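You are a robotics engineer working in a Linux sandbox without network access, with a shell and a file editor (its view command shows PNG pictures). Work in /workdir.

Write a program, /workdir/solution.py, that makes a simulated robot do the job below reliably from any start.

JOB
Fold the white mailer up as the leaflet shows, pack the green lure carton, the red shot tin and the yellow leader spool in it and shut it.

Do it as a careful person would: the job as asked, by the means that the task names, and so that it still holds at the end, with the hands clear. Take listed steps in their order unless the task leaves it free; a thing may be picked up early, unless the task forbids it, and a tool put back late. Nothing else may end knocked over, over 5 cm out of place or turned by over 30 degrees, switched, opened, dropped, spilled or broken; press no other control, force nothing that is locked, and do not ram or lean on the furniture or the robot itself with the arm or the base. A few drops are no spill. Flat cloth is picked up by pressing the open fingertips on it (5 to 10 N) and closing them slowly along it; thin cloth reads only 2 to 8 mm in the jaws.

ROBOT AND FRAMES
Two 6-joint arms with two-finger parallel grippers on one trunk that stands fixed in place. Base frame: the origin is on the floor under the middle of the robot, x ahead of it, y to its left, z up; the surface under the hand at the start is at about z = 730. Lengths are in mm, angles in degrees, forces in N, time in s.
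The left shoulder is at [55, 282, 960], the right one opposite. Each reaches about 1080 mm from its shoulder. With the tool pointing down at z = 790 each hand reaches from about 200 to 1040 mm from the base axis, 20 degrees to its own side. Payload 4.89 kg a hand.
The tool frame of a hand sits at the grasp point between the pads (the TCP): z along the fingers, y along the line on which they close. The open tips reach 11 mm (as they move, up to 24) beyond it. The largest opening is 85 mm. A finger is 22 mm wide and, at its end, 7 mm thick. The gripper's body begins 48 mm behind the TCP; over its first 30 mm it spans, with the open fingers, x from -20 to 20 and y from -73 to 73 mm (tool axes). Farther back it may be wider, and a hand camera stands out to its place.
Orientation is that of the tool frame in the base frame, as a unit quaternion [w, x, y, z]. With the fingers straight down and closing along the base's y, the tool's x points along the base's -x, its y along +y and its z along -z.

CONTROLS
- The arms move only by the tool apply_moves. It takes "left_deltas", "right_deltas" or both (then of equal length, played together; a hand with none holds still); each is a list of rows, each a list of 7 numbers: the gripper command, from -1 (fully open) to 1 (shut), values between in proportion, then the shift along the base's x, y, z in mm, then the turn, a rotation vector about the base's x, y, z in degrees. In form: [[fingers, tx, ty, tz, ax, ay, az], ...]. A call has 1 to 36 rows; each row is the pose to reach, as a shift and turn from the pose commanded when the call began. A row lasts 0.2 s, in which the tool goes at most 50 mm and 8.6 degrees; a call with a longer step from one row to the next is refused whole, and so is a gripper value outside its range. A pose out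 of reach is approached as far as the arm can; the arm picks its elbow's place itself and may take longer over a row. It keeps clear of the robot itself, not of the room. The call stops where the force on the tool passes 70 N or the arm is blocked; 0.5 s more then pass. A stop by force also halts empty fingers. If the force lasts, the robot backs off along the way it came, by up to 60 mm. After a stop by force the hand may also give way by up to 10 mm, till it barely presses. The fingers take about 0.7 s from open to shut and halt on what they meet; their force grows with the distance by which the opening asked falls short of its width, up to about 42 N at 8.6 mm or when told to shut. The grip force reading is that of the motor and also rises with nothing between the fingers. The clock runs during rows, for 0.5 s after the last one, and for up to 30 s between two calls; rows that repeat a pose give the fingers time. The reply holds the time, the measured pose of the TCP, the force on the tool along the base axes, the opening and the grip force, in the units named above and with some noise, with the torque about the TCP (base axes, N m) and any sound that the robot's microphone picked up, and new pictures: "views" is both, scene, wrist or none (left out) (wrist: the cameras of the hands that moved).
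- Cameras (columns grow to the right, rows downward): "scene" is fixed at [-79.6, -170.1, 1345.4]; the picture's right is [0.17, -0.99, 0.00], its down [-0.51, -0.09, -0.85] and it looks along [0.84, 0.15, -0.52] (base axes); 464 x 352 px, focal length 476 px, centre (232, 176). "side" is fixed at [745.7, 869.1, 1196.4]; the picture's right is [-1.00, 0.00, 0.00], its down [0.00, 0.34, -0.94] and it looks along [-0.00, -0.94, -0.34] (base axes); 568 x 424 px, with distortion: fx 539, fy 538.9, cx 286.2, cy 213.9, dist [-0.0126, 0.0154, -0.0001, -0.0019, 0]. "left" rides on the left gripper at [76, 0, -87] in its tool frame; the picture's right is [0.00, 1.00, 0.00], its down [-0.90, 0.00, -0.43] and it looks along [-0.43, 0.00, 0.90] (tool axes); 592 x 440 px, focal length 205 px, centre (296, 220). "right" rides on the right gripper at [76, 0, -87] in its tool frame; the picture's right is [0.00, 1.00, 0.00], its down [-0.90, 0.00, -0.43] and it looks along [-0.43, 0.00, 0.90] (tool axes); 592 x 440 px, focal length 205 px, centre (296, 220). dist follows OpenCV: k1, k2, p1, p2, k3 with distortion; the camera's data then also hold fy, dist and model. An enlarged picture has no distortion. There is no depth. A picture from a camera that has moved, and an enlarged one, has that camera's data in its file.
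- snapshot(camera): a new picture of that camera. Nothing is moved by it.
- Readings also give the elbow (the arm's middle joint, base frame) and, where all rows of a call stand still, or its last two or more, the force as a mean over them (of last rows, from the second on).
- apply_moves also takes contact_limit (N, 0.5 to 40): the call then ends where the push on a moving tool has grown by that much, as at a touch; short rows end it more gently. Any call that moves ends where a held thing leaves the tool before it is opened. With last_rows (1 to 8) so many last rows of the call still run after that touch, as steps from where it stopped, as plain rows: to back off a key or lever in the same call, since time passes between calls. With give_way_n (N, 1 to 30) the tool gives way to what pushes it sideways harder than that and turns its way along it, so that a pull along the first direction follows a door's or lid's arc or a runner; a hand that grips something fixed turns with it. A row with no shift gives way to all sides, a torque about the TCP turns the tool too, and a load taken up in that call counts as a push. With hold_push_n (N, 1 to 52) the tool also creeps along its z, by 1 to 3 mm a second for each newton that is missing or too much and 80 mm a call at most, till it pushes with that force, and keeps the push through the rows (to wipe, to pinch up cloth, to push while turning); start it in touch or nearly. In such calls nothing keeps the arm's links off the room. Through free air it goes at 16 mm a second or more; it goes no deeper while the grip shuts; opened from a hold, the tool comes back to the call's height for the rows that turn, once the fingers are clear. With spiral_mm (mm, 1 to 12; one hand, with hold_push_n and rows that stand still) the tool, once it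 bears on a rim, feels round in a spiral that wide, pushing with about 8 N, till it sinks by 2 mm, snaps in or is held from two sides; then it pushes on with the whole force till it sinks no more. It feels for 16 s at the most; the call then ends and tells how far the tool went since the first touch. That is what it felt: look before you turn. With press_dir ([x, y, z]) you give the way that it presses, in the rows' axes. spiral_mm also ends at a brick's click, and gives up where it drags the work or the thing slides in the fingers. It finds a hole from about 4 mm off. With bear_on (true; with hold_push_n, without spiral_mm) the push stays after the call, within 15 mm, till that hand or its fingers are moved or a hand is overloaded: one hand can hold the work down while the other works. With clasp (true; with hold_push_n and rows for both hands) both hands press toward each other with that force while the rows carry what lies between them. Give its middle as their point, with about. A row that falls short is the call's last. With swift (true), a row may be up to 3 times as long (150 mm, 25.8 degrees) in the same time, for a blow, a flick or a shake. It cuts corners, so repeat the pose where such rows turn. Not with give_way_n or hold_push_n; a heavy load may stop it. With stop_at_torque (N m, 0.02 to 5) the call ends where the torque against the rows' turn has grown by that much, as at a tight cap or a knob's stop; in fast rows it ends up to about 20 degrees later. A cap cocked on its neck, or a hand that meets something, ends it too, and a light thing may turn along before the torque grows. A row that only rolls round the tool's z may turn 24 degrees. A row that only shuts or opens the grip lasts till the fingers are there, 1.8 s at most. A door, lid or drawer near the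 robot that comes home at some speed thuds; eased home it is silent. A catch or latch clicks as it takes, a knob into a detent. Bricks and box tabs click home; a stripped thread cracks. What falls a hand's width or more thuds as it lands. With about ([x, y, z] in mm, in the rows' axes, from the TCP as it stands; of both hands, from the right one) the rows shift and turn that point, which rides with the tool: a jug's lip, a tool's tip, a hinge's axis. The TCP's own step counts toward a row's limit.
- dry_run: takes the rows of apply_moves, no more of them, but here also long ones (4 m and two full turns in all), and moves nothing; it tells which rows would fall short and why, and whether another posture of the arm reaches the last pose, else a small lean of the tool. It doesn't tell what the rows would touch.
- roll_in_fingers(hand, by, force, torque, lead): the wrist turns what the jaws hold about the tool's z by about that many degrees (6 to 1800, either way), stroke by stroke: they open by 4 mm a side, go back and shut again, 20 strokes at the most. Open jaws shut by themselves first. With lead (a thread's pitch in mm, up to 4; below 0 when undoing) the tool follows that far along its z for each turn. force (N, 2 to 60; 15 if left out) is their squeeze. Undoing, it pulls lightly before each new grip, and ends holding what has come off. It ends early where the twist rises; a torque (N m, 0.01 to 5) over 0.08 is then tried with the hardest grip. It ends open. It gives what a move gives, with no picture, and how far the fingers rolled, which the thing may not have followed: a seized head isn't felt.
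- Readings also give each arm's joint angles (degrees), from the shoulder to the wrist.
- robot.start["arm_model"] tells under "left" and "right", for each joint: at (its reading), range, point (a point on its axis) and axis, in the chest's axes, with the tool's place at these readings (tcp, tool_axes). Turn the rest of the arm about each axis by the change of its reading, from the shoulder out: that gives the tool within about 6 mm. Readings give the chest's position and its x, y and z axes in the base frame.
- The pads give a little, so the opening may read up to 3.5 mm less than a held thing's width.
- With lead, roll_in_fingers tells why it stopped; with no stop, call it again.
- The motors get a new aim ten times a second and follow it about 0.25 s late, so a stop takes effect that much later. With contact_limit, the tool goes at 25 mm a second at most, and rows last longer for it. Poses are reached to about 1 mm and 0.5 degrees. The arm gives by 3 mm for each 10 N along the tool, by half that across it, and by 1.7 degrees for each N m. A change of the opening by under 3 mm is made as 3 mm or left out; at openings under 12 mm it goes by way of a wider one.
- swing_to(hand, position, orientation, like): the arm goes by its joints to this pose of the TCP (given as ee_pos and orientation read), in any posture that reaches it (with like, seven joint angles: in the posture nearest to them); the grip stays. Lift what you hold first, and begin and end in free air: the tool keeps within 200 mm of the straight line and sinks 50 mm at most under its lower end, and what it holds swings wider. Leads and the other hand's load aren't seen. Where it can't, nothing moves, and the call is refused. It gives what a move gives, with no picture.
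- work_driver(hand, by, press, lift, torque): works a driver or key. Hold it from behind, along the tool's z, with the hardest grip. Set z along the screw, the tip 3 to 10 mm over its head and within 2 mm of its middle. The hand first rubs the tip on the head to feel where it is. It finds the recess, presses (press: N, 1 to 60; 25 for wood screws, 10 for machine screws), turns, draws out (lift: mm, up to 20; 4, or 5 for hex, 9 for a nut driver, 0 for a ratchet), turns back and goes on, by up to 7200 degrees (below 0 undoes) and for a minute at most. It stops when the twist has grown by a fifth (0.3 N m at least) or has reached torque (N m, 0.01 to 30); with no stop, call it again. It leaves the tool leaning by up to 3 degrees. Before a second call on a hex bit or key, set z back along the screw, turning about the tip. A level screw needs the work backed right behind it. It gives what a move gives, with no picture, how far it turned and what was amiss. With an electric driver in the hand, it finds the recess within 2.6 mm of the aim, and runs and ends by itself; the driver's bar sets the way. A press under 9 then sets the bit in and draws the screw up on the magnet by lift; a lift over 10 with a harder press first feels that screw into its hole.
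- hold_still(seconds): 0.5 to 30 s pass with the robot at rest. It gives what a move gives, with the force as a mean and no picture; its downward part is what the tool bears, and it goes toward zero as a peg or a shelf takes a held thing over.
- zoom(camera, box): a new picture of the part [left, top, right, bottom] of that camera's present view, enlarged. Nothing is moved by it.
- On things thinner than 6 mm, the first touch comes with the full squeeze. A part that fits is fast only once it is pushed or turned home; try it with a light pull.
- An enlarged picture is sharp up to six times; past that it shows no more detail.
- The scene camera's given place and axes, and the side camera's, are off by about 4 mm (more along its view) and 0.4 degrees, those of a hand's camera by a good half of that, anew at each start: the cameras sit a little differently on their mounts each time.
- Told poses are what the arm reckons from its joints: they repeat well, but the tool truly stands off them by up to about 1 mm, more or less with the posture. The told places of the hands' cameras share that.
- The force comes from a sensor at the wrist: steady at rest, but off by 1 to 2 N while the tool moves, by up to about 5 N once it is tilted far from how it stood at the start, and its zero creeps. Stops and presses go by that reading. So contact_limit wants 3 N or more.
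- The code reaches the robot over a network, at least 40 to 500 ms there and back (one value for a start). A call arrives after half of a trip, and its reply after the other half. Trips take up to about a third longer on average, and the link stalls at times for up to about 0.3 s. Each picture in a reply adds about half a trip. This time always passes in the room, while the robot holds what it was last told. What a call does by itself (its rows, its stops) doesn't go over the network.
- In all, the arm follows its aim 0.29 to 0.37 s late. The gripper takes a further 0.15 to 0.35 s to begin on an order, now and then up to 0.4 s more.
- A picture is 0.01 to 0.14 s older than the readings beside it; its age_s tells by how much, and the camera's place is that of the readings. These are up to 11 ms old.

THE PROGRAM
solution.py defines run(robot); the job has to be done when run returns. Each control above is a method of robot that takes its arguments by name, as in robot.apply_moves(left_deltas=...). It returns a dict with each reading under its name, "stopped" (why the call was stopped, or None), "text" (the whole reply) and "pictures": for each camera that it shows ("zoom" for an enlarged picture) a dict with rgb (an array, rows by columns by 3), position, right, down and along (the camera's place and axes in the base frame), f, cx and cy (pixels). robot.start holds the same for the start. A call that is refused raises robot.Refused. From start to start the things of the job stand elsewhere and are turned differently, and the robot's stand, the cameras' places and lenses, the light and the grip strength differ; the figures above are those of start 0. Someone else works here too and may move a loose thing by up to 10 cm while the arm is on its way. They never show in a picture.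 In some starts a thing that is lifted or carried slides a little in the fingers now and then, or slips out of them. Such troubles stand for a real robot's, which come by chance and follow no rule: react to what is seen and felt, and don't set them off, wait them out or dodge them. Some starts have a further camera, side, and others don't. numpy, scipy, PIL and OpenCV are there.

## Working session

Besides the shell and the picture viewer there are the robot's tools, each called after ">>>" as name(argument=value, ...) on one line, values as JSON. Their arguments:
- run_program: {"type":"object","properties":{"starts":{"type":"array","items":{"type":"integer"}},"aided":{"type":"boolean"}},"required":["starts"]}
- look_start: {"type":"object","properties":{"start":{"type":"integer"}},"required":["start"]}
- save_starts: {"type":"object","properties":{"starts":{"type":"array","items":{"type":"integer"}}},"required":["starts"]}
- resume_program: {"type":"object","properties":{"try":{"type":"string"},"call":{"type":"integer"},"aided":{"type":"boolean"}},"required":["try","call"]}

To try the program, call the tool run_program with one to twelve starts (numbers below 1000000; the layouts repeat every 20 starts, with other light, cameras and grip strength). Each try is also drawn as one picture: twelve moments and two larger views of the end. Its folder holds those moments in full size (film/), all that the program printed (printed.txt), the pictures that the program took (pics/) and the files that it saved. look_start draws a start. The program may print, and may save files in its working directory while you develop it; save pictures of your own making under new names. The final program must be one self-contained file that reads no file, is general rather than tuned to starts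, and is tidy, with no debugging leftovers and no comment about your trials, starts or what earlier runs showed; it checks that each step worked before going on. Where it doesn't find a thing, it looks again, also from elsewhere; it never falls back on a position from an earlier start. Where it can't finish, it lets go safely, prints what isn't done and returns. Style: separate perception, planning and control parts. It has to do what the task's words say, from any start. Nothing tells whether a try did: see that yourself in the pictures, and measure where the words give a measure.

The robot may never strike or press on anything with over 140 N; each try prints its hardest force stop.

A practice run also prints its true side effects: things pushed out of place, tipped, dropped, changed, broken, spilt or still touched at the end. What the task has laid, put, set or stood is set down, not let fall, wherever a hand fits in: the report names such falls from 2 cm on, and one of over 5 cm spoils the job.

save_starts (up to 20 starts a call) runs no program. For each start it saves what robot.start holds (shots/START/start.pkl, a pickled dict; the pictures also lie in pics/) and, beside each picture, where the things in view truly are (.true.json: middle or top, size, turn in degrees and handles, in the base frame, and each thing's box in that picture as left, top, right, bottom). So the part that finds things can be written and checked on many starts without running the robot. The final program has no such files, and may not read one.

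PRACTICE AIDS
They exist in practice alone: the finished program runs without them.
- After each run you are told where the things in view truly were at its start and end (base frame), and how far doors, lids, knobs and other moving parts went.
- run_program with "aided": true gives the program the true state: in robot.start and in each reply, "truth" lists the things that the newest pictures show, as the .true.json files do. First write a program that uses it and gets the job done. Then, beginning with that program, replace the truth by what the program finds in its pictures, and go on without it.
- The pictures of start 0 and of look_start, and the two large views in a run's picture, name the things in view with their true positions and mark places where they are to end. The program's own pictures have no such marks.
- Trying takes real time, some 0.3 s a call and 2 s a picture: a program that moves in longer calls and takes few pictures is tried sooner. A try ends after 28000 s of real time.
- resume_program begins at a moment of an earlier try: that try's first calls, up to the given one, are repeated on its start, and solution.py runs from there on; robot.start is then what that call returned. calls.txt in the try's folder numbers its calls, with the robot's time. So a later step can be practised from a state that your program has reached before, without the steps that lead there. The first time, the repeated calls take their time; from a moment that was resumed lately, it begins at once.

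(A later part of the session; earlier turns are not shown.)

>>> run_program(starts=[6,0,4,12], aided=true)

```text
start 6: the program ran to its end; ended at 131 s after 52 calls; force stops 0; side effects: order box front is still touched; picture: runs/043_start6/film.png
truly, at the start (base frame, mm): white mailer middle [536.0, -49.0, 731.0], turned -147.0 degrees; green lure carton middle [803.0, 215.0, 738.0], turned -46.0 degrees; white mailer inside top [538.0, -52.0, 733.0], turned -147.0 degrees; red shot tin middle [685.0, 237.0, 738.0], turned -153.0 degrees; yellow leader spool middle [613.0, 178.0, 738.0], turned 153.0 degrees; white mailer lid middle [631.0, -195.0, 731.0], turned to -0.0 degrees (shut 90.0, open 0.0); white mailer right lid wing middle [543.0, -253.0, 731.0], turned to 0.0 degrees (shut 90.0, open 0.0); white mailer back wall middle [584.0, -123.0, 731.0], turned to -0.0 degrees (shut 90.0, open 0.0); white mailer right back ear middle [487.0, -184.0, 731.0], turned to 0.0 degrees (shut 90.0, open 0.0); white mailer tuck flap middle [677.0, -265.0, 731.0], turned to -0.0 degrees (shut 90.0, open 0.0); white mailer left lid wing middle [720.0, -138.0, 731.0], turned to 0.0 degrees (shut 90.0, open 0.0); white mailer right outer wall middle [431.0, -117.0, 731.0], turned to -0.0 degrees (shut 90.0, open 0.0); white mailer left back ear middle [680.0, -59.0, 731.0], turned to 0.0 degrees (shut 90.0, open 0.0); white mailer right wall top middle [402.0, -136.0, 731.0], turned to 0.0 degrees (shut 90.0, open 0.0); white mailer right inner wall middle [374.0, -155.0, 731.0], turned to 0.0 degrees (shut 90.0, open 0.0); white mailer left outer wall middle [641.0, 19.0, 731.0], turned to -0.0 degrees (shut 90.0, open 0.0)
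truly, at the end (base frame, mm): white mailer middle [507.0, -10.0, 732.0], turned -147.0 degrees; green lure carton middle [803.0, 215.0, 738.0], turned -46.0 degrees; white mailer inside top [509.0, -13.0, 733.0], turned -147.0 degrees; red shot tin middle [685.0, 237.0, 738.0], turned -153.0 degrees; yellow leader spool middle [613.0, 178.0, 738.0], turned 153.0 degrees; white mailer front wall middle [476.0, 38.0, 763.0], turned to 89.6 degrees (shut 90.0, open 0.0); white mailer right inner wall middle [417.0, -67.0, 800.0], turned to 71.0 degrees (shut 90.0, open 0.0); white mailer right wall top middle [394.0, -82.0, 784.0], turned to 32.9 degrees (shut 90.0, open 0.0); white mailer right back ear middle [451.0, -93.0, 767.0], turned to 85.0 degrees (shut 90.0, open 0.0); white mailer right front ear middle [413.0, -33.0, 762.0], turned to 86.3 degrees (shut 90.0, open 0.0); white mailer left front ear middle [573.0, 100.0, 762.0], turned to -0.0 degrees (shut 90.0, open 0.0); white mailer right outer wall middle [411.0, -71.0, 756.0], turned to 50.1 degrees (shut 90.0, open 0.0); white mailer right lid wing middle [477.0, -158.0, 833.0], turned to 0.8 degrees (shut 90.0, open 0.0); white mailer left outer wall middle [612.0, 58.0, 732.0], turned to 0.2 degrees (shut 90.0, open 0.0); white mailer back wall middle [542.0, -64.0, 762.0], turned to 76.3 degrees (shut 90.0, open 0.0); white mailer lid middle [566.0, -102.0, 833.0], turned to -29.4 degrees (shut 90.0, open 0.0)
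truly, parts that move: white mailer lid turns from 90 (shut) to 0 (open) degrees: -0 at the start, -65.5 to 15.5 on the way, -29.4 at the end; white mailer right lid wing turns from 90 (shut) to 0 (open) degrees: 0 at the start, 0 to 0.9 on the way, 0.8 at the end; white mailer back wall turns from 90 (shut) to 0 (open) degrees: -0 at the start, -0.1 to 152.3 on the way, 76.3 at the end; white mailer right back ear turns from 90 (shut) to 0 (open) degrees: 0 at the start, -41.7 to 97 on the way, 85 at the end; white mailer tuck flap turns from 90 (shut) to 0 (open) degrees: -0 at the start, -0 to 1 on the way, 1 at the end; white mailer left lid wing turns from 90 (shut) to 0 (open) degrees: 0 at the start, 0 to 0.2 on the way, 0.2 at the end; white mailer right outer wall turns from 90 (shut) to 0 (open) degrees: -0 at the start, -0 to 90.5 on the way, 50.1 at the end; white mailer left back ear turns from 90 (shut) to 0 (open) degrees: 0 at the start, -41.7 to 0.1 on the way, -13.2 at the end
0@0 t0 finding the mailer
1@6 t11 raising the front wall
2@17 t41 creasing the back wall
   look27 reckon[ 1.3 -0.5  0.2] ba36 fr90
3@27 t57 raising the back wall
   slide [  8. -50.   0.]
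   look36 reckon[ 1.8 -0.5 -0.1] ba78 RBE-18 fr90
4@36 t79 folding the right ears
   look42 reckon[-0.3  0.2 -0.1] ba74 RBE85 LBE-18 RFE85 fr90
5@42 t98 locking the right wall
FAILED 49 Failure('the tabs did not click home') ['<lambda>:1086', 'lock_side:1261']
   now [ 1.9 -0.3  0.3] li-29 ba76 RBE85 RO50 RT33 RI71 RFE86 fr90 [2.8, 0.0]

start 0: the program ran to its end; ended at 78 s after 45 calls; force stops 0; side effects: none; picture: runs/043_start0/film.png
truly, at the start (base frame, mm): white mailer middle [574.0, -135.0, 731.0], turned -149.0 degrees; green lure carton middle [860.0, 20.0, 738.0], turned -148.0 degrees; white mailer inside top [576.0, -138.0, 733.0], turned -149.0 degrees; red shot tin middle [820.0, 127.0, 738.0], turned 2.0 degrees; yellow leader spool middle [946.0, 145.0, 738.0], turned 161.0 degrees; white mailer right lid wing middle [573.0, -339.0, 731.0], turned to 0.0 degrees (shut 90.0, open 0.0); white mailer lid middle [663.0, -285.0, 731.0], turned to -0.0 degrees (shut 90.0, open 0.0); white mailer right back ear middle [519.0, -268.0, 731.0], turned to 0.0 degrees (shut 90.0, open 0.0); white mailer tuck flap middle [706.0, -356.0, 731.0], turned to -0.0 degrees (shut 90.0, open 0.0); white mailer back wall middle [619.0, -211.0, 731.0], turned to -0.0 degrees (shut 90.0, open 0.0); white mailer right outer wall middle [466.0, -199.0, 731.0], turned to -0.0 degrees (shut 90.0, open 0.0); white mailer right wall top middle [436.0, -217.0, 731.0], turned to 0.0 degrees (shut 90.0, open 0.0); white mailer left lid wing middle [754.0, -231.0, 731.0], turned to 0.0 degrees (shut 90.0, open 0.0); white mailer right inner wall middle [407.0, -235.0, 731.0], turned to 0.0 degrees (shut 90.0, open 0.0); white mailer left back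 ear middle [717.0, -150.0, 731.0], turned to 0.0 degrees (shut 90.0, open 0.0); white mailer left front ear middle [628.0, -2.0, 731.0], turned to -0.0 degrees (shut 90.0, open 0.0)
truly, at the end (base frame, mm): white mailer middle [579.0, -140.0, 732.0], turned -152.0 degrees; green lure carton middle [860.0, 20.0, 738.0], turned -148.0 degrees; white mailer inside top [581.0, -143.0, 733.0], turned -152.0 degrees; red shot tin middle [820.0, 127.0, 738.0], turned 2.0 degrees; yellow leader spool middle [946.0, 145.0, 738.0], turned 161.0 degrees; white mailer right outer wall middle [468.0, -198.0, 732.0], turned to 0.0 degrees (shut 90.0, open 0.0); white mailer right back ear middle [517.0, -270.0, 732.0], turned to 0.1 degrees (shut 90.0, open 0.0); white mailer back wall middle [620.0, -218.0, 732.0], turned to 0.0 degrees (shut 90.0, open 0.0); white mailer right wall top middle [437.0, -214.0, 732.0], turned to -0.0 degrees (shut 90.0, open 0.0); white mailer front wall middle [538.0, -62.0, 732.0], turned to 0.0 degrees (shut 90.0, open 0.0); white mailer right front ear middle [437.0, -116.0, 732.0], turned to 0.0 degrees (shut 90.0, open 0.0); white mailer right inner wall middle [407.0, -230.0, 732.0], turned to -0.0 degrees (shut 90.0, open 0.0); white mailer left front ear middle [640.0, -10.0, 732.0], turned to 0.0 degrees (shut 90.0, open 0.0); white mailer right lid wing middle [567.0, -343.0, 732.0], turned to 0.0 degrees (shut 90.0, open 0.0); white mailer lid middle [660.0, -294.0, 732.0], turned to -0.0 degrees (shut 90.0, open 0.0); white mailer left outer wall middle [689.0, -82.0, 732.0], turned to 0.6 degrees (shut 90.0, open 0.0)
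truly, parts that move: white mailer right lid wing turns from 90 (shut) to 0 (open) degrees: 0 at the start, 0 to 0 on the way, 0 at the end; white mailer lid turns from 90 (shut) to 0 (open) degrees: -0 at the start, -0 to -0 on the way, -0 at the end; white mailer right back ear turns from 90 (shut) to 0 (open) degrees: 0 at the start, 0 to 0.1 on the way, 0.1 at the end; white mailer tuck flap turns from 90 (shut) to 0 (open) degrees: -0 at the start, -0 to -0 on the way, -0 at the end; white mailer back wall turns from 90 (shut) to 0 (open) degrees: -0 at the start, -0 to 0.1 on the way, 0 at the end; white mailer right outer wall turns from 90 (shut) to 0 (open) degrees: -0 at the start, -0 to -0 on the way, 0 at the end; white mailer right wall top turns from 90 (shut) to 0 (open) degrees: 0 at the start, 0 to 0 on the way, -0 at the end; white mailer left lid wing turns from 90 (shut) to 0 (open) degrees: 0 at the start, 0 to 0 on the way, 0 at the end
0@0 t0 finding the mailer
1@6 t9 raising the front wall
FAILED 42 Failure('the fingers did not catch the front wall') ['raise_front:1205']
   now [ 0.3 -2.2  1.2]  [60.8, 0.0]

start 4: the program ran to its end; ended at 81 s after 45 calls; force stops 0; side effects: none; picture: runs/043_start4/film.png
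truly, at the start (base frame, mm): white mailer middle [490.0, -194.0, 731.0], turned -138.0 degrees; green lure carton middle [621.0, 53.0, 738.0], turned -7.0 degrees; white mailer inside top [493.0, -197.0, 733.0], turned -138.0 degrees; red shot tin middle [790.0, 111.0, 738.0], turned -151.0 degrees; yellow leader spool middle [735.0, 223.0, 738.0], turned 47.0 degrees; white mailer tuck flap middle [661.0, -386.0, 731.0], turned to 0.0 degrees (shut 90.0, open 0.0); white mailer lid middle [606.0, -324.0, 731.0], turned to -0.0 degrees (shut 90.0, open 0.0); white mailer right lid wing middle [528.0, -394.0, 731.0], turned to 0.0 degrees (shut 90.0, open 0.0); white mailer left lid wing middle [685.0, -254.0, 731.0], turned to 0.0 degrees (shut 90.0, open 0.0); white mailer back wall middle [549.0, -259.0, 731.0], turned to -0.0 degrees (shut 90.0, open 0.0); white mailer right back ear middle [462.0, -335.0, 731.0], turned to 0.0 degrees (shut 90.0, open 0.0); white mailer left back ear middle [633.0, -182.0, 731.0], turned to 0.0 degrees (shut 90.0, open 0.0); reel foot middle [911.0, -532.0, 766.0], turned 45.0 degrees; leaflet middle [970.0, -270.0, 863.0], turned 45.0 degrees; red lead boot middle [740.0, -688.0, 754.0], turned -45.0 degrees; white mailer right outer wall middle [397.0, -277.0, 731.0], turned to -0.0 degrees (shut 90.0, open 0.0)
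truly, at the end (base frame, mm): white mailer middle [495.0, -197.0, 731.0], turned -141.0 degrees; green lure carton middle [621.0, 53.0, 738.0], turned -7.0 degrees; white mailer inside top [497.0, -200.0, 733.0], turned -141.0 degrees; red shot tin middle [790.0, 111.0, 738.0], turned -151.0 degrees; yellow leader spool middle [735.0, 223.0, 738.0], turned 47.0 degrees; white mailer right outer wall middle [398.0, -276.0, 732.0], turned to 0.1 degrees (shut 90.0, open 0.0); white mailer right back ear middle [461.0, -337.0, 732.0], turned to 0.1 degrees (shut 90.0, open 0.0); white mailer back wall middle [551.0, -265.0, 732.0], turned to 0.0 degrees (shut 90.0, open 0.0); white mailer right wall top middle [371.0, -298.0, 732.0], turned to -0.0 degrees (shut 90.0, open 0.0); white mailer front wall middle [439.0, -129.0, 732.0], turned to 0.0 degrees (shut 90.0, open 0.0); white mailer right front ear middle [351.0, -203.0, 732.0], turned to 0.0 degrees (shut 90.0, open 0.0); white mailer right inner wall middle [345.0, -320.0, 732.0], turned to -0.0 degrees (shut 90.0, open 0.0); white mailer left front ear middle [529.0, -57.0, 732.0], turned to 0.0 degrees (shut 90.0, open 0.0); white mailer right lid wing middle [524.0, -399.0, 732.0], turned to 0.0 degrees (shut 90.0, open 0.0); white mailer lid middle [605.0, -332.0, 732.0], turned to -0.0 degrees (shut 90.0, open 0.0); white mailer left outer wall middle [591.0, -118.0, 732.0], turned to 0.4 degrees (shut 90.0, open 0.0)
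truly, parts that move: white mailer tuck flap turns from 90 (shut) to 0 (open) degrees: 0 at the start, 0 to 0 on the way, 0 at the end; white mailer lid turns from 90 (shut) to 0 (open) degrees: -0 at the start, -0 to -0 on the way, -0 at the end; white mailer right lid wing turns from 90 (shut) to 0 (open) degrees: 0 at the start, 0 to 0 on the way, 0 at the end; white mailer left lid wing turns from 90 (shut) to 0 (open) degrees: 0 at the start, 0 to 0 on the way, 0 at the end; white mailer back wall turns from 90 (shut) to 0 (open) degrees: -0 at the start, -0 to 0.1 on the way, 0 at the end; white mailer right back ear turns from 90 (shut) to 0 (open) degrees: 0 at the start, 0 to 0.1 on the way, 0.1 at the end; white mailer left back ear turns from 90 (shut) to 0 (open) degrees: 0 at the start, 0 to 0 on the way, 0 at the end; white mailer right outer wall turns from 90 (shut) to 0 (open) degrees: -0 at the start, -0 to 0.1 on the way, 0.1 at the end
0@0 t0 finding the mailer
1@6 t9 raising the front wall
FAILED 42 Failure('the fingers did not catch the front wall') ['raise_front:1205']
   now [ 1.8 -1.6  0.7]  [60.8, 0.0]

start 12: the program ran to its end; ended at 91 s after 45 calls; force stops 0; side effects: none; picture: runs/043_start12/film.png
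truly, at the start (base frame, mm): white mailer middle [458.0, -162.0, 731.0], turned -127.0 degrees; green lure carton middle [697.0, 87.0, 738.0], turned -16.0 degrees; white mailer inside top [461.0, -164.0, 733.0], turned -127.0 degrees; red shot tin middle [750.0, -27.0, 738.0], turned 144.0 degrees; yellow leader spool middle [833.0, 61.0, 738.0], turned 64.0 degrees; white mailer right lid wing middle [534.0, -352.0, 731.0], turned to 0.0 degrees (shut 90.0, open 0.0); white mailer tuck flap middle [663.0, -317.0, 731.0], turned to -0.0 degrees (shut 90.0, open 0.0); white mailer lid middle [597.0, -267.0, 731.0], turned to -0.0 degrees (shut 90.0, open 0.0); white mailer right back ear middle [458.0, -306.0, 731.0], turned to 0.0 degrees (shut 90.0, open 0.0); white mailer back wall middle [528.0, -215.0, 731.0], turned to -0.0 degrees (shut 90.0, open 0.0); white mailer left inner wall middle [575.0, -7.0, 731.0], turned to 0.0 degrees (shut 90.0, open 0.0); white mailer left lid wing middle [661.0, -184.0, 731.0], turned to 0.0 degrees (shut 90.0, open 0.0); white mailer right outer wall middle [383.0, -262.0, 731.0], turned to -0.0 degrees (shut 90.0, open 0.0); white mailer left wall top middle [555.0, -35.0, 731.0], turned to 0.0 degrees (shut 90.0, open 0.0); white mailer right wall top middle [362.0, -289.0, 731.0], turned to 0.0 degrees (shut 90.0, open 0.0); white mailer right inner wall middle [341.0, -317.0, 731.0], turned to 0.0 degrees (shut 90.0, open 0.0)
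truly, at the end (base frame, mm): white mailer middle [463.0, -164.0, 732.0], turned -130.0 degrees; green lure carton middle [697.0, 87.0, 738.0], turned -16.0 degrees; white mailer inside top [466.0, -167.0, 733.0], turned -130.0 degrees; red shot tin middle [750.0, -27.0, 738.0], turned 144.0 degrees; yellow leader spool middle [833.0, 61.0, 738.0], turned 64.0 degrees; white mailer right outer wall middle [383.0, -260.0, 732.0], turned to 0.0 degrees (shut 90.0, open 0.0); white mailer right back ear middle [456.0, -308.0, 732.0], turned to 0.1 degrees (shut 90.0, open 0.0); white mailer back wall middle [531.0, -220.0, 732.0], turned to 0.0 degrees (shut 90.0, open 0.0); white mailer right wall top middle [361.0, -287.0, 732.0], turned to -0.0 degrees (shut 90.0, open 0.0); white mailer front wall middle [395.0, -108.0, 732.0], turned to -0.0 degrees (shut 90.0, open 0.0); white mailer right front ear middle [323.0, -198.0, 732.0], turned to 0.1 degrees (shut 90.0, open 0.0); white mailer right inner wall middle [339.0, -314.0, 732.0], turned to -0.0 degrees (shut 90.0, open 0.0); white mailer left front ear middle [469.0, -20.0, 732.0], turned to -0.0 degrees (shut 90.0, open 0.0); white mailer right lid wing middle [531.0, -357.0, 732.0], turned to 0.0 degrees (shut 90.0, open 0.0); white mailer lid middle [597.0, -275.0, 732.0], turned to -0.0 degrees (shut 90.0, open 0.0); white mailer left outer wall middle [543.0, -68.0, 732.0], turned to 0.4 degrees (shut 90.0, open 0.0)
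truly, parts that move: white mailer right lid wing turns from 90 (shut) to 0 (open) degrees: 0 at the start, 0 to 0 on the way, 0 at the end; white mailer tuck flap turns from 90 (shut) to 0 (open) degrees: -0 at the start, -0 to -0 on the way, -0 at the end; white mailer lid turns from 90 (shut) to 0 (open) degrees: -0 at the start, -0 to -0 on the way, -0 at the end; white mailer right back ear turns from 90 (shut) to 0 (open) degrees: 0 at the start, 0 to 0.1 on the way, 0.1 at the end; white mailer back wall turns from 90 (shut) to 0 (open) degrees: -0 at the start, -0 to 0.1 on the way, 0 at the end; white mailer left inner wall turns from 90 (shut) to 0 (open) degrees: 0 at the start, 0 to 0 on the way, 0 at the end; white mailer left lid wing turns from 90 (shut) to 0 (open) degrees: 0 at the start, 0 to 0 on the way, 0 at the end; white mailer right outer wall turns from 90 (shut) to 0 (open) degrees: -0 at the start, -0 to 0.1 on the way, 0 at the end
0@0 t0 finding the mailer
1@6 t10 raising the front wall
FAILED 42 Failure('the fingers did not catch the front wall') ['raise_front:1205']
   now [-0.2 -2.2  1.2]  [60.1, 0.0]
```

```bash
cd /workdir; for s in 6 0 4 12; do echo == $s; head -14 runs/043_start$s/moves.txt; done; cat dev/s1.py | head -60
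```

```text
== 6
1 t5.5 l*[-150.1   -9.5  179.5] e[-0.1  0.5 -0.5] F[ 0.7 -0.8 -0.7] w85.2 | r*[110.   49.8 169.6] e[-0.  -0.2 -0.4] F[0.2 0.3 0.2] w85.2
4 t10.9 l*[-130.2  -20.   149.8] e[-0.2  0.  -0.2] F[-0.4  0.1  0.6] w85.2 | r*[110.   30.4 150.2] e[0.  0.4 0.2] F[-0.   0.1  0.1] w85.2
7 t18.2 l*[-30.3 -95.4  87.8] e[-0.3 -0.3  0.2] F[-0.8 -0.2  0.9] w60.5 | r*[50.4 29.5 89.4] e[ 0.4 -0.5  0.4] F[ 0.1 -0.6  0.3] w0.0
10 t21.6 l [-30.6 -95.   87.9] e[-0.2 -0.3  0.3] F[-0.1 -0.4  0.3] w60.5 | r*[50.4 29.3  9.2] e[ 0.4 -0.7  0.2] F[-0.3 -0.5  0. ] w0.0
13 t26.3 l*[-29.9 -95.8   4. ] e[ 0.1 -0.7  0.4] F[-0.8 -0.8  1.4] w60.5 | r [51.4 29.2  6.8] e[-0.1  0.1  0. ] F[ 4.7 -2.9 36.1] w0.0
14 t29.9 l*[-31.  -85.1   9.9] e[-1.  -4.  -1.5] F[ -5.2 -11.1  -0.8] w61.5 | r [51.3 29.8  6.8] e[-0.2  0.7 -0. ] F[ 4.6 -0.7 35.4] w0.0
15 t33.1 l*[-31.  -27.3  60.5] e[-1.  -1.2  4.4] F[-2.1 -4.4 10.5] w61.5 | r [51.2 30.   6.9] e[-0.3  0.9  0.1] F[ 4.2 -0.2 35.3] w0.0
16 t39.0 l*[-30.1 -55.6  31.3] e[-0.1  0.8  1.3] F[ 0.2  2.9 -0.8] w3.2 | r [51.1 29.9  6.9] e[-0.4  0.8  0.1] F[ 4.4 -0.4 35.4] w0.0
18 t42.7 l [-30.4 -55.9  31.5] e[-0.4  0.5  1.5] F[ 2.5 -0.9  2.5] w2.8 | r*[ 60.5 106.    9.6] e[ 0.5  0.  -0.4] F[-0.3 -0.7  0.3] w0.0
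20 t49.0 l*[-29.9 -22.  110.6] e[ 0.1 -0.9  0.9] F[-2.3  0.7 -0.7] w2.8 | r [ 60.  105.9   7.6] e[0.1 0.1 0.1] F[ 3.7 -2.9 29.7] w0.0
22 t53.1 l [-29.6 -21.2 110.1] e[ 0.4 -0.1  0.4] F[ 0.7 -0.8 -0.7] w2.8 | r*[195.5  99.7 190.5] e[ 0.5 -0.3  0.5] F[-0.2  0.5 -0.1] w0.0
23 t55.0 l*[-30.3 -56.1  31.6] e[-0.3  0.3  1.6] F[-1.  -0.8  6.3] w2.8 | r [195.5  99.7 190.7] e[ 0.5 -0.3  0.7] F[0.2 0.3 0.1] w0.0
24 t56.7 l [-30.3 -56.1  31.6] e[-0.3  0.3  1.6] F[ 1.7 -1.4  4.5] w2.8 | r*[185.5  79.8 170.8] e[ 0.5 -0.2  0.8] F[-0.3  0.2  0.1] w85.2
28 t61.1 l*[ -21.2 -106.8   31.4] e[-0.7  0.3  1.4] F[-0.1 -1.   3.8] w2.8 | r [186.5  79.7 170.7] e[ 0.6 -0.5  0.7] F[-0.   0.1 -0.1] w85.2
== 0
1 t5.3 l*[-149.7  -10.1  180.1] e[ 0.3 -0.1  0.1] F[ 0.1 -0.9 -0.3] w85.3 | r*[109.7  50.1 170. ] e[-0.3  0.1  0. ] F[-0.6  0.8  0.3] w85.3
4 t8.8 l*[-129.3  -19.8  150.5] e[0.7 0.2 0.5] F[-0.3  0.2 -0.2] w85.3 | r*[109.9  29.8 149.6] e[-0.1 -0.2 -0.4] F[-0.1  0.4  0.3] w85.3
7 t14.3 l*[-29.8 -94.6  87.2] e[ 0.2  0.5 -0.4] F[-0.4 -0.1  0.1] w60.5 | r*[49.7 29.3 89.2] e[-0.3 -0.7  0.2] F[-0.9  0.3  0.9] w0.0
10 t15.9 l [-30.2 -94.5  87.3] e[ 0.2  0.5 -0.3] F[ 0.2 -0.3 -0.3] w60.5 | r*[49.8 29.4  8.8] e[-0.2 -0.6 -0.2] F[-1.1  1.   1.5] w0.0
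13 t19.2 l*[-29.2 -95.2   4.2] e[ 0.8 -0.1  0.6] F[-0.1 -0.2  0.9] w60.5 | r [50.  30.   7.1] e[-0.1  0.1 -0. ] F[ 3.  -3.4 35.6] w0.0
14 t22.2 l*[-30.  -81.2  11.5] e[ 0.  -0.1  0.1] F[-0.  -0.8  0.1] w60.5 | r [50.  31.1  7.1] e[-0.1  1.3 -0. ] F[ 2.9 -1.  34.3] w0.0
15 t25.0 l*[-29.3 -26.8  56.7] e[ 0.7 -0.8  0.6] F[-0.2 -0.8 -0.2] w60.5 | r [50.  31.1  7.1] e[-0.1  1.3 -0. ] F[ 3.4 -0.9 34.4] w0.0
16 t30.2 l*[-29.5 -56.5  30.4] e[ 0.5 -0.1  0.4] F[ 0.6 -0.6 -0.6] w0.0 | r [49.8 31.1  7.1] e[-0.3  1.2 -0. ] F[ 3.5 -1.1 34.9] w0.0
18 t34.0 l*[-29.9 -56.6  99.7] e[ 0.1 -0.2 -0.3] F[ 0.2  0.3 -0.9] w59.9 | r [50.2 30.3 24.6] e[-0.1  0.2 -0.3] F[-1.5  0.7  0.7] w0.0
19 t35.2 l*[-29.5 -95.4  87.2] e[ 0.5 -0.4 -0.4] F[-0.6 -0.2 -0.4] w59.9 | r*[50.6 29.5 88.9] e[ 0.6 -0.5 -0.1] F[-0.8  1.   1.9] w0.0
22 t36.8 l [-27.4 -98.5  87.2] e[ 0.3 -0.3 -0.4] F[-0.4 -0.   0.2] w59.9 | r*[49.6 29.8  8.6] e[-0.4 -0.2 -0.4] F[-0.9  0.8  1.7] w0.0
25 t40.1 l*[-29.6 -95.4   4.3] e[ 0.4 -0.4  0.7] F[ 0.2 -0.5  0.6] w59.9 | r [49.8 30.3  7.1] e[0. 0. 0.] F[ 3.  -3.9 36.1] w0.0
26 t44.0 l*[-30.  -82.   11.5] e[-0.  -0.8  0.1] F[-0.3  0.3 -0.3] w59.9 | r [49.6 31.4  7.1] e[-0.2  1.1 -0. ] F[ 2.7 -0.4 34.8] w0.0
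27 t47.5 l*[-30.5 -25.9  56.2] e[-0.5  0.2  0.1] F[-0.6 -0.6 -0.2] w59.9 | r [49.5 31.4  7.1] e[-0.4  1.1 -0. ] F[ 2.7 -0.5 34.8] w0.0
== 4
1 t5.2 l*[-149.9  -10.4  180.4] e[ 0.1 -0.4  0.4] F[0.  0.  0.5] w85.1 | r*[109.6  50.  169.8] e[-0.4  0.  -0.2] F[-0.2  0.1 -0.2] w85.1
4 t9.1 l*[-129.3  -19.7  150.3] e[0.7 0.3 0.3] F[-0.1  0.1  0.6] w85.1 | r*[109.5  29.8 150.8] e[-0.5 -0.2  0.8] F[-0.   0.1  0. ] w85.1
7 t14.8 l*[-29.9 -95.1  87.2] e[ 0.1 -0.  -0.4] F[-0.1  0.8  0.2] w60.5 | r*[49.8 29.8 89.2] e[-0.2 -0.2  0.2] F[-0.  -0.8  0. ] w0.0
10 t16.8 l [-29.8 -94.8  87.2] e[-0.  -0.  -0.4] F[-0.5  0.3  0.6] w60.5 | r*[50.  29.8  9.1] e[ 0.  -0.2  0.1] F[-0.  -0.8 -0.1] w0.0
13 t20.4 l*[-29.4 -95.3   4. ] e[ 0.6 -0.2  0.4] F[-0.1  0.2  0.5] w60.5 | r [49.9 29.4  7.1] e[-0.1  0.1  0. ] F[ 2.4 -5.7 34.2] w0.0
14 t23.5 l*[-30.5 -84.7  10. ] e[-0.5 -3.6 -1.4] F[-3.  -8.5 -1.7] w61.4 | r [50.2 30.5  7. ] e[ 0.2  1.2 -0.1] F[ 2.5 -4.1 36.2] w0.0
15 t26.3 l*[-29.3 -26.8  56.5] e[ 0.7 -0.7  0.4] F[-0.1  0.2  0.2] w60.5 | r [50.2 30.7  7. ] e[ 0.2  1.3 -0.1] F[ 2.1 -3.9 36.5] w0.0
16 t31.7 l*[-30.  -57.5  30.7] e[ 0.  -1.1  0.7] F[ 0.2 -0.1  0.4] w0.0 | r [50.2 30.7  7. ] e[ 0.2  1.3 -0.1] F[ 2.3 -3.8 36.4] w0.0
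18 t35.4 l*[-30.1 -56.9 100.1] e[-0.1 -0.5  0.1] F[0.4 0.2 0. ] w60.5 | r [49.8 29.9 25.2] e[-0.   0.1  0. ] F[ 0.1 -0.8 -0.5] w0.0
19 t36.9 l*[-29.7 -94.8  87.4] e[ 0.3  0.3 -0.2] F[-0.4  0.2  0.1] w60.5 | r*[50.3 29.8 89. ] e[ 0.3 -0.2  0. ] F[ 0.3 -0.8 -0.4] w0.0
22 t38.8 l [-28.7 -97.2  87.5] e[-0.4 -0.  -0.1] F[-0.3  0.6  0.3] w60.5 | r*[50.6 29.9  9. ] e[ 0.6 -0.1  0. ] F[-0.2 -0.7 -0.1] w0.0
25 t42.6 l*[-29.5 -95.5   4.1] e[ 0.5 -0.5  0.5] F[-0.3  0.3  0.8] w60.5 | r [50.4 30.1  7.3] e[0.1 0.1 0. ] F[ 1.9 -6.1 33. ] w0.0
26 t45.8 l*[-30.9 -85.1   9.4] e[-0.9 -4.  -2. ] F[-2.9 -7.5 -1.8] w61.4 | r [50.3 30.8  7.3] e[-0.1  0.8 -0.1] F[ 3.4 -1.5 35.7] w0.0
27 t48.5 l*[-29.8 -26.3  56.6] e[ 0.2 -0.2  0.5] F[0.1 0.  0.3] w60.5 | r [50.3 31.   7.3] e[-0.1  0.9 -0.1] F[ 3.1 -1.8 36.3] w0.0
== 12
1 t4.8 l*[-149.7  -10.2  179.9] e[ 0.3 -0.2 -0.1] F[-0.7 -0.3  0. ] w85.3 | r*[109.6  49.8 170.1] e[-0.4 -0.2  0.1] F[ 0.4 -0.6  0.2] w85.3
4 t9.6 l*[-129.8  -20.3  150.1] e[ 0.2 -0.3  0.1] F[-0.2 -0.   0.3] w85.3 | r*[110.2  29.9 150.1] e[ 0.2 -0.1  0.1] F[-0.5 -0.   0.2] w85.3
7 t16.2 l*[-30.1 -95.4  87.2] e[-0.1 -0.3 -0.4] F[-0.7  0.4  0.3] w60.5 | r*[49.5 30.1 89. ] e[-0.5  0.1 -0. ] F[-0.6 -1.   1.1] w0.0
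10 t18.9 l [-29.8 -95.2  87.3] e[-0.1 -0.3 -0.3] F[-0.5  0.2  0.6] w60.5 | r*[49.8 30.4  9.1] e[-0.2  0.4  0.1] F[-0.6 -1.   1.5] w0.0
13 t23.2 l*[-30.4 -95.    4.3] e[-0.4  0.   0.7] F[-0.   0.2  0.7] w60.5 | r [49.8 31.1  6.9] e[-0.1  0.   0. ] F[ 2.8 -4.4 36. ] w0.0
14 t26.5 l*[-31.3 -84.7   9.6] e[-1.3 -3.6 -1.8] F[-2.6 -8.2 -1.3] w61.9 | r [49.7 31.7  6.9] e[-0.2  0.6  0. ] F[ 0.  -2.  35.4] w0.0
15 t29.4 l*[-30.7 -26.9  56.6] e[-0.7 -0.9  0.5] F[-0.1 -0.3  0.4] w60.5 | r [49.8 31.7  6.8] e[-0.1  0.6 -0. ] F[-0.3 -2.3 35.4] w0.0
16 t35.0 l*[-29.6 -57.   30.1] e[ 0.4 -0.6  0.1] F[ 0.4  0.3 -0.5] w0.0 | r [49.8 31.9  6.8] e[-0.1  0.9 -0. ] F[ 0.1 -2.3 35.3] w0.0
18 t39.3 l*[-29.9 -57.2  99.7] e[ 0.1 -0.8 -0.3] F[ 0.4  0.  -1. ] w60.5 | r [50.2 30.4 26.1] e[-0.   0.2 -0.1] F[-0.7 -1.   1.3] w0.0
19 t40.9 l*[-30.4 -95.4  87.5] e[-0.4 -0.4 -0.1] F[0.1 0.7 0.3] w60.5 | r*[49.8 30.6 89.7] e[-0.2  0.6  0.7] F[-0.4 -1.   0.7] w0.0
22 t43.8 l [-29.7 -97.4  87.7] e[-0.5 -0.3  0.1] F[0.1 0.5 0.8] w60.5 | r*[49.5 30.5  9. ] e[-0.5  0.5 -0. ] F[-0.4 -1.1  1.4] w0.0
25 t48.1 l*[-30.5 -95.7   3.8] e[-0.5 -0.6  0.2] F[-0.3  0.3  0.5] w60.5 | r [50.2 31.1  6.7] e[ 0. -0. -0.] F[ 1.3 -6.2 35.5] w0.0
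26 t51.5 l*[-30.5 -81.1  11.3] e[-0.5  0.  -0.1] F[-0.2 -0.   0.4] w60.5 | r [50.  32.   6.5] e[-0.1  0.9 -0.2] F[ 1.4 -4.1 35.1] w0.0
27 t54.5 l*[-29.9 -27.4  56.1] e[ 0.1 -1.3  0. ] F[-0.5  0.3  0.6] w60.5 | r [50.1 32.   6.5] e[-0.1  0.9 -0.2] F[ 1.1 -4.1 35.1] w0.0
def reach(w): return 24.4-57.15*(1-np.sqrt(1-((w/2-5.6)/57.15)**2))
def pad_edge(R,w,toward):
    "offset from the closed-tip point to the inner edge of the fingertip on side `toward`"
    return R[:,2]*(reach(w)-TIP)+R[:,1]*np.sign(R[:,1]@toward)*w/2
def lean(xdir,lx=0,ly=0):
    a=np.hypot(lx,ly); return tool(xdir,a,A(lx,ly,0)) if a else tool(xdir)
def cs(a): return np.cos(np.radians(a)),np.sin(np.radians(a))
HY=56.4; HX=93.2; MID=1.5
def swing(P,H,u,a): return H+rot(np.cross(u,Z),a)@(P-H)
def on_face(H,u,r,a,off=1.5):
    c,s_=cs(a); return H+r*(u*c+Z*s_)+off*(u*s_-Z*c)
def relocate(s,cam='side',show=True):
    rep=s.robot.snapshot(camera=cam); s.n+=1; s.note(rep); s.last=rep if 'left_ee_pos' in rep else s.last
    truth_frame(s)
    if show: s.angles('loc')
def truth_frame(s):
    T={n:t for n,(t,k) in s.truth.items() if s.n-k<=2}
    loc={'white mailer back wall':(0,HY),'white mailer front wall':(0,-HY),'white mailer right outer wall':(HX,0),'white mailer left outer wall':(-HX,0)}
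    P=[];B=[]
    if 'white mailer' in T: P=[(0,0)];B=[T['white mailer']['centre'][:2]]
    for n,p in loc.items():
        if n in T: P.append(p); B.append(T[n]['pivot'][:2])
    for side,sg in (('right',1),('left',-1)):
        o=T.get(f'white mailer {side} outer wall')
        if o and abs(o['now'])<3:
            for n,x in (('inner wall',194.2),('wall top',159.7)):
                t=T.get(f'white mailer {side} {n}')
                if t: P.append((sg*x,0)); B.append(t['centre'][:2])
    if len(P)<2: print('   no frame'); return
    P=np.array(P,float);B=np.array(B,float);a=P-P.mean(0);b=B-B.mean(0)
    th=np.arctan2((a[:,0]*b[:,1]-a[:,1]*b[:,0]).sum(),(a*b).sum())
    R=np.array([[np.cos(th),-np.sin(th)],[np.sin(th),np.cos(th)]]); o=B.mean(0)-R@P.mean(0)
    print('   moved',(s.F.T@(np.r_[o,730]-s.o))[:2],round(float((np.degrees(th-np.arctan2(s.F[1,0],s.F[0,0]))+180)%360-180),1),end='')
    s.set_frame(o,th)
def ang(s,n): return s.truth['white mailer '+n][0]['now']
def let_go(s,h,z=90):
    p,R=s.pose(h); s.go(**{h:[(p+Z*25,),(p+Z*z,),(p+Z*z,)]},step=45); s.cmd[h]=s.meas_base(h)
def resume(robot,start=6):
    s=make(robot,start); s.truth={}; relocate(s); return s
def press(s,h,p,R,z=90,n=30):
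    s.go(**{h:[(A(p[0],p[1],z),R,1),(A(p[0],p[1],9),)]},step=45); s.bear(h,n,5)
def peel_path(H,u,edge,nrm,pre,angles):
    return [swing(edge-nrm*d+Z*MID,H,u,a)-Z*(MID+1)*cs(a)[0]+u*0 for a,d in zip(angles,pre)]
def front_lift(s):
    w=60; H=A(-25,-HY,MID); u=-Y; E=A(-25,-119.4,0)
    R=tool(-X,5,u); d=pad_edge(R,w,u)
    s.go(left=(E+u*6+Z*90-d,R,gcmd(w)),right=(A(50,30,90),lean(X,25,15),1),step=45)
    s.go(left=(E+u*6+Z*6-d,),right=(A(50,30,9),),step=30); s.bear('right',35,5)
    s.go(left=[(E+u*5-Z-d,),(E+u*2-Z-d,)]+[(p-d,) for p in peel_path(H,u,E,u,[6]*6,[0,0,3,6,10,15])],step=4)
    s.go(left=[(p-d,) for p in peel_path(H,u,E,u,[6]*7,[22,32,45,58,70,80,90])],step=12)
    s.rep('90','left')
    edge=lambda a,dz=10: on_face(H,u,63,a)-Z*dz
    R0=tool(-X); d0=pad_edge(R0,w,u)
    s.go(left=[(p-d,) for p in (on_face(H,u,63,70),on_face(H,u,68,50),on_face(H,u,76,36),on_face(H,u,76,22),edge(42,12))]+[(edge(62,20)-d0,R0),(A(-25,-HY,30),)],step=16)
    s.go(left=[(A(-25,-HY,30),None,1)]*4)
    s.rep('pinch','left')
def floor_swing(s,top=115):
    let_go(s,'right',30)
    s.go(right=[(A(60,106,30),lean(X,28,26)),(A(60,106,10),)],step=30); s.bear('right',30,5)
    def pose(b,shift=A(0,0,0)):
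```

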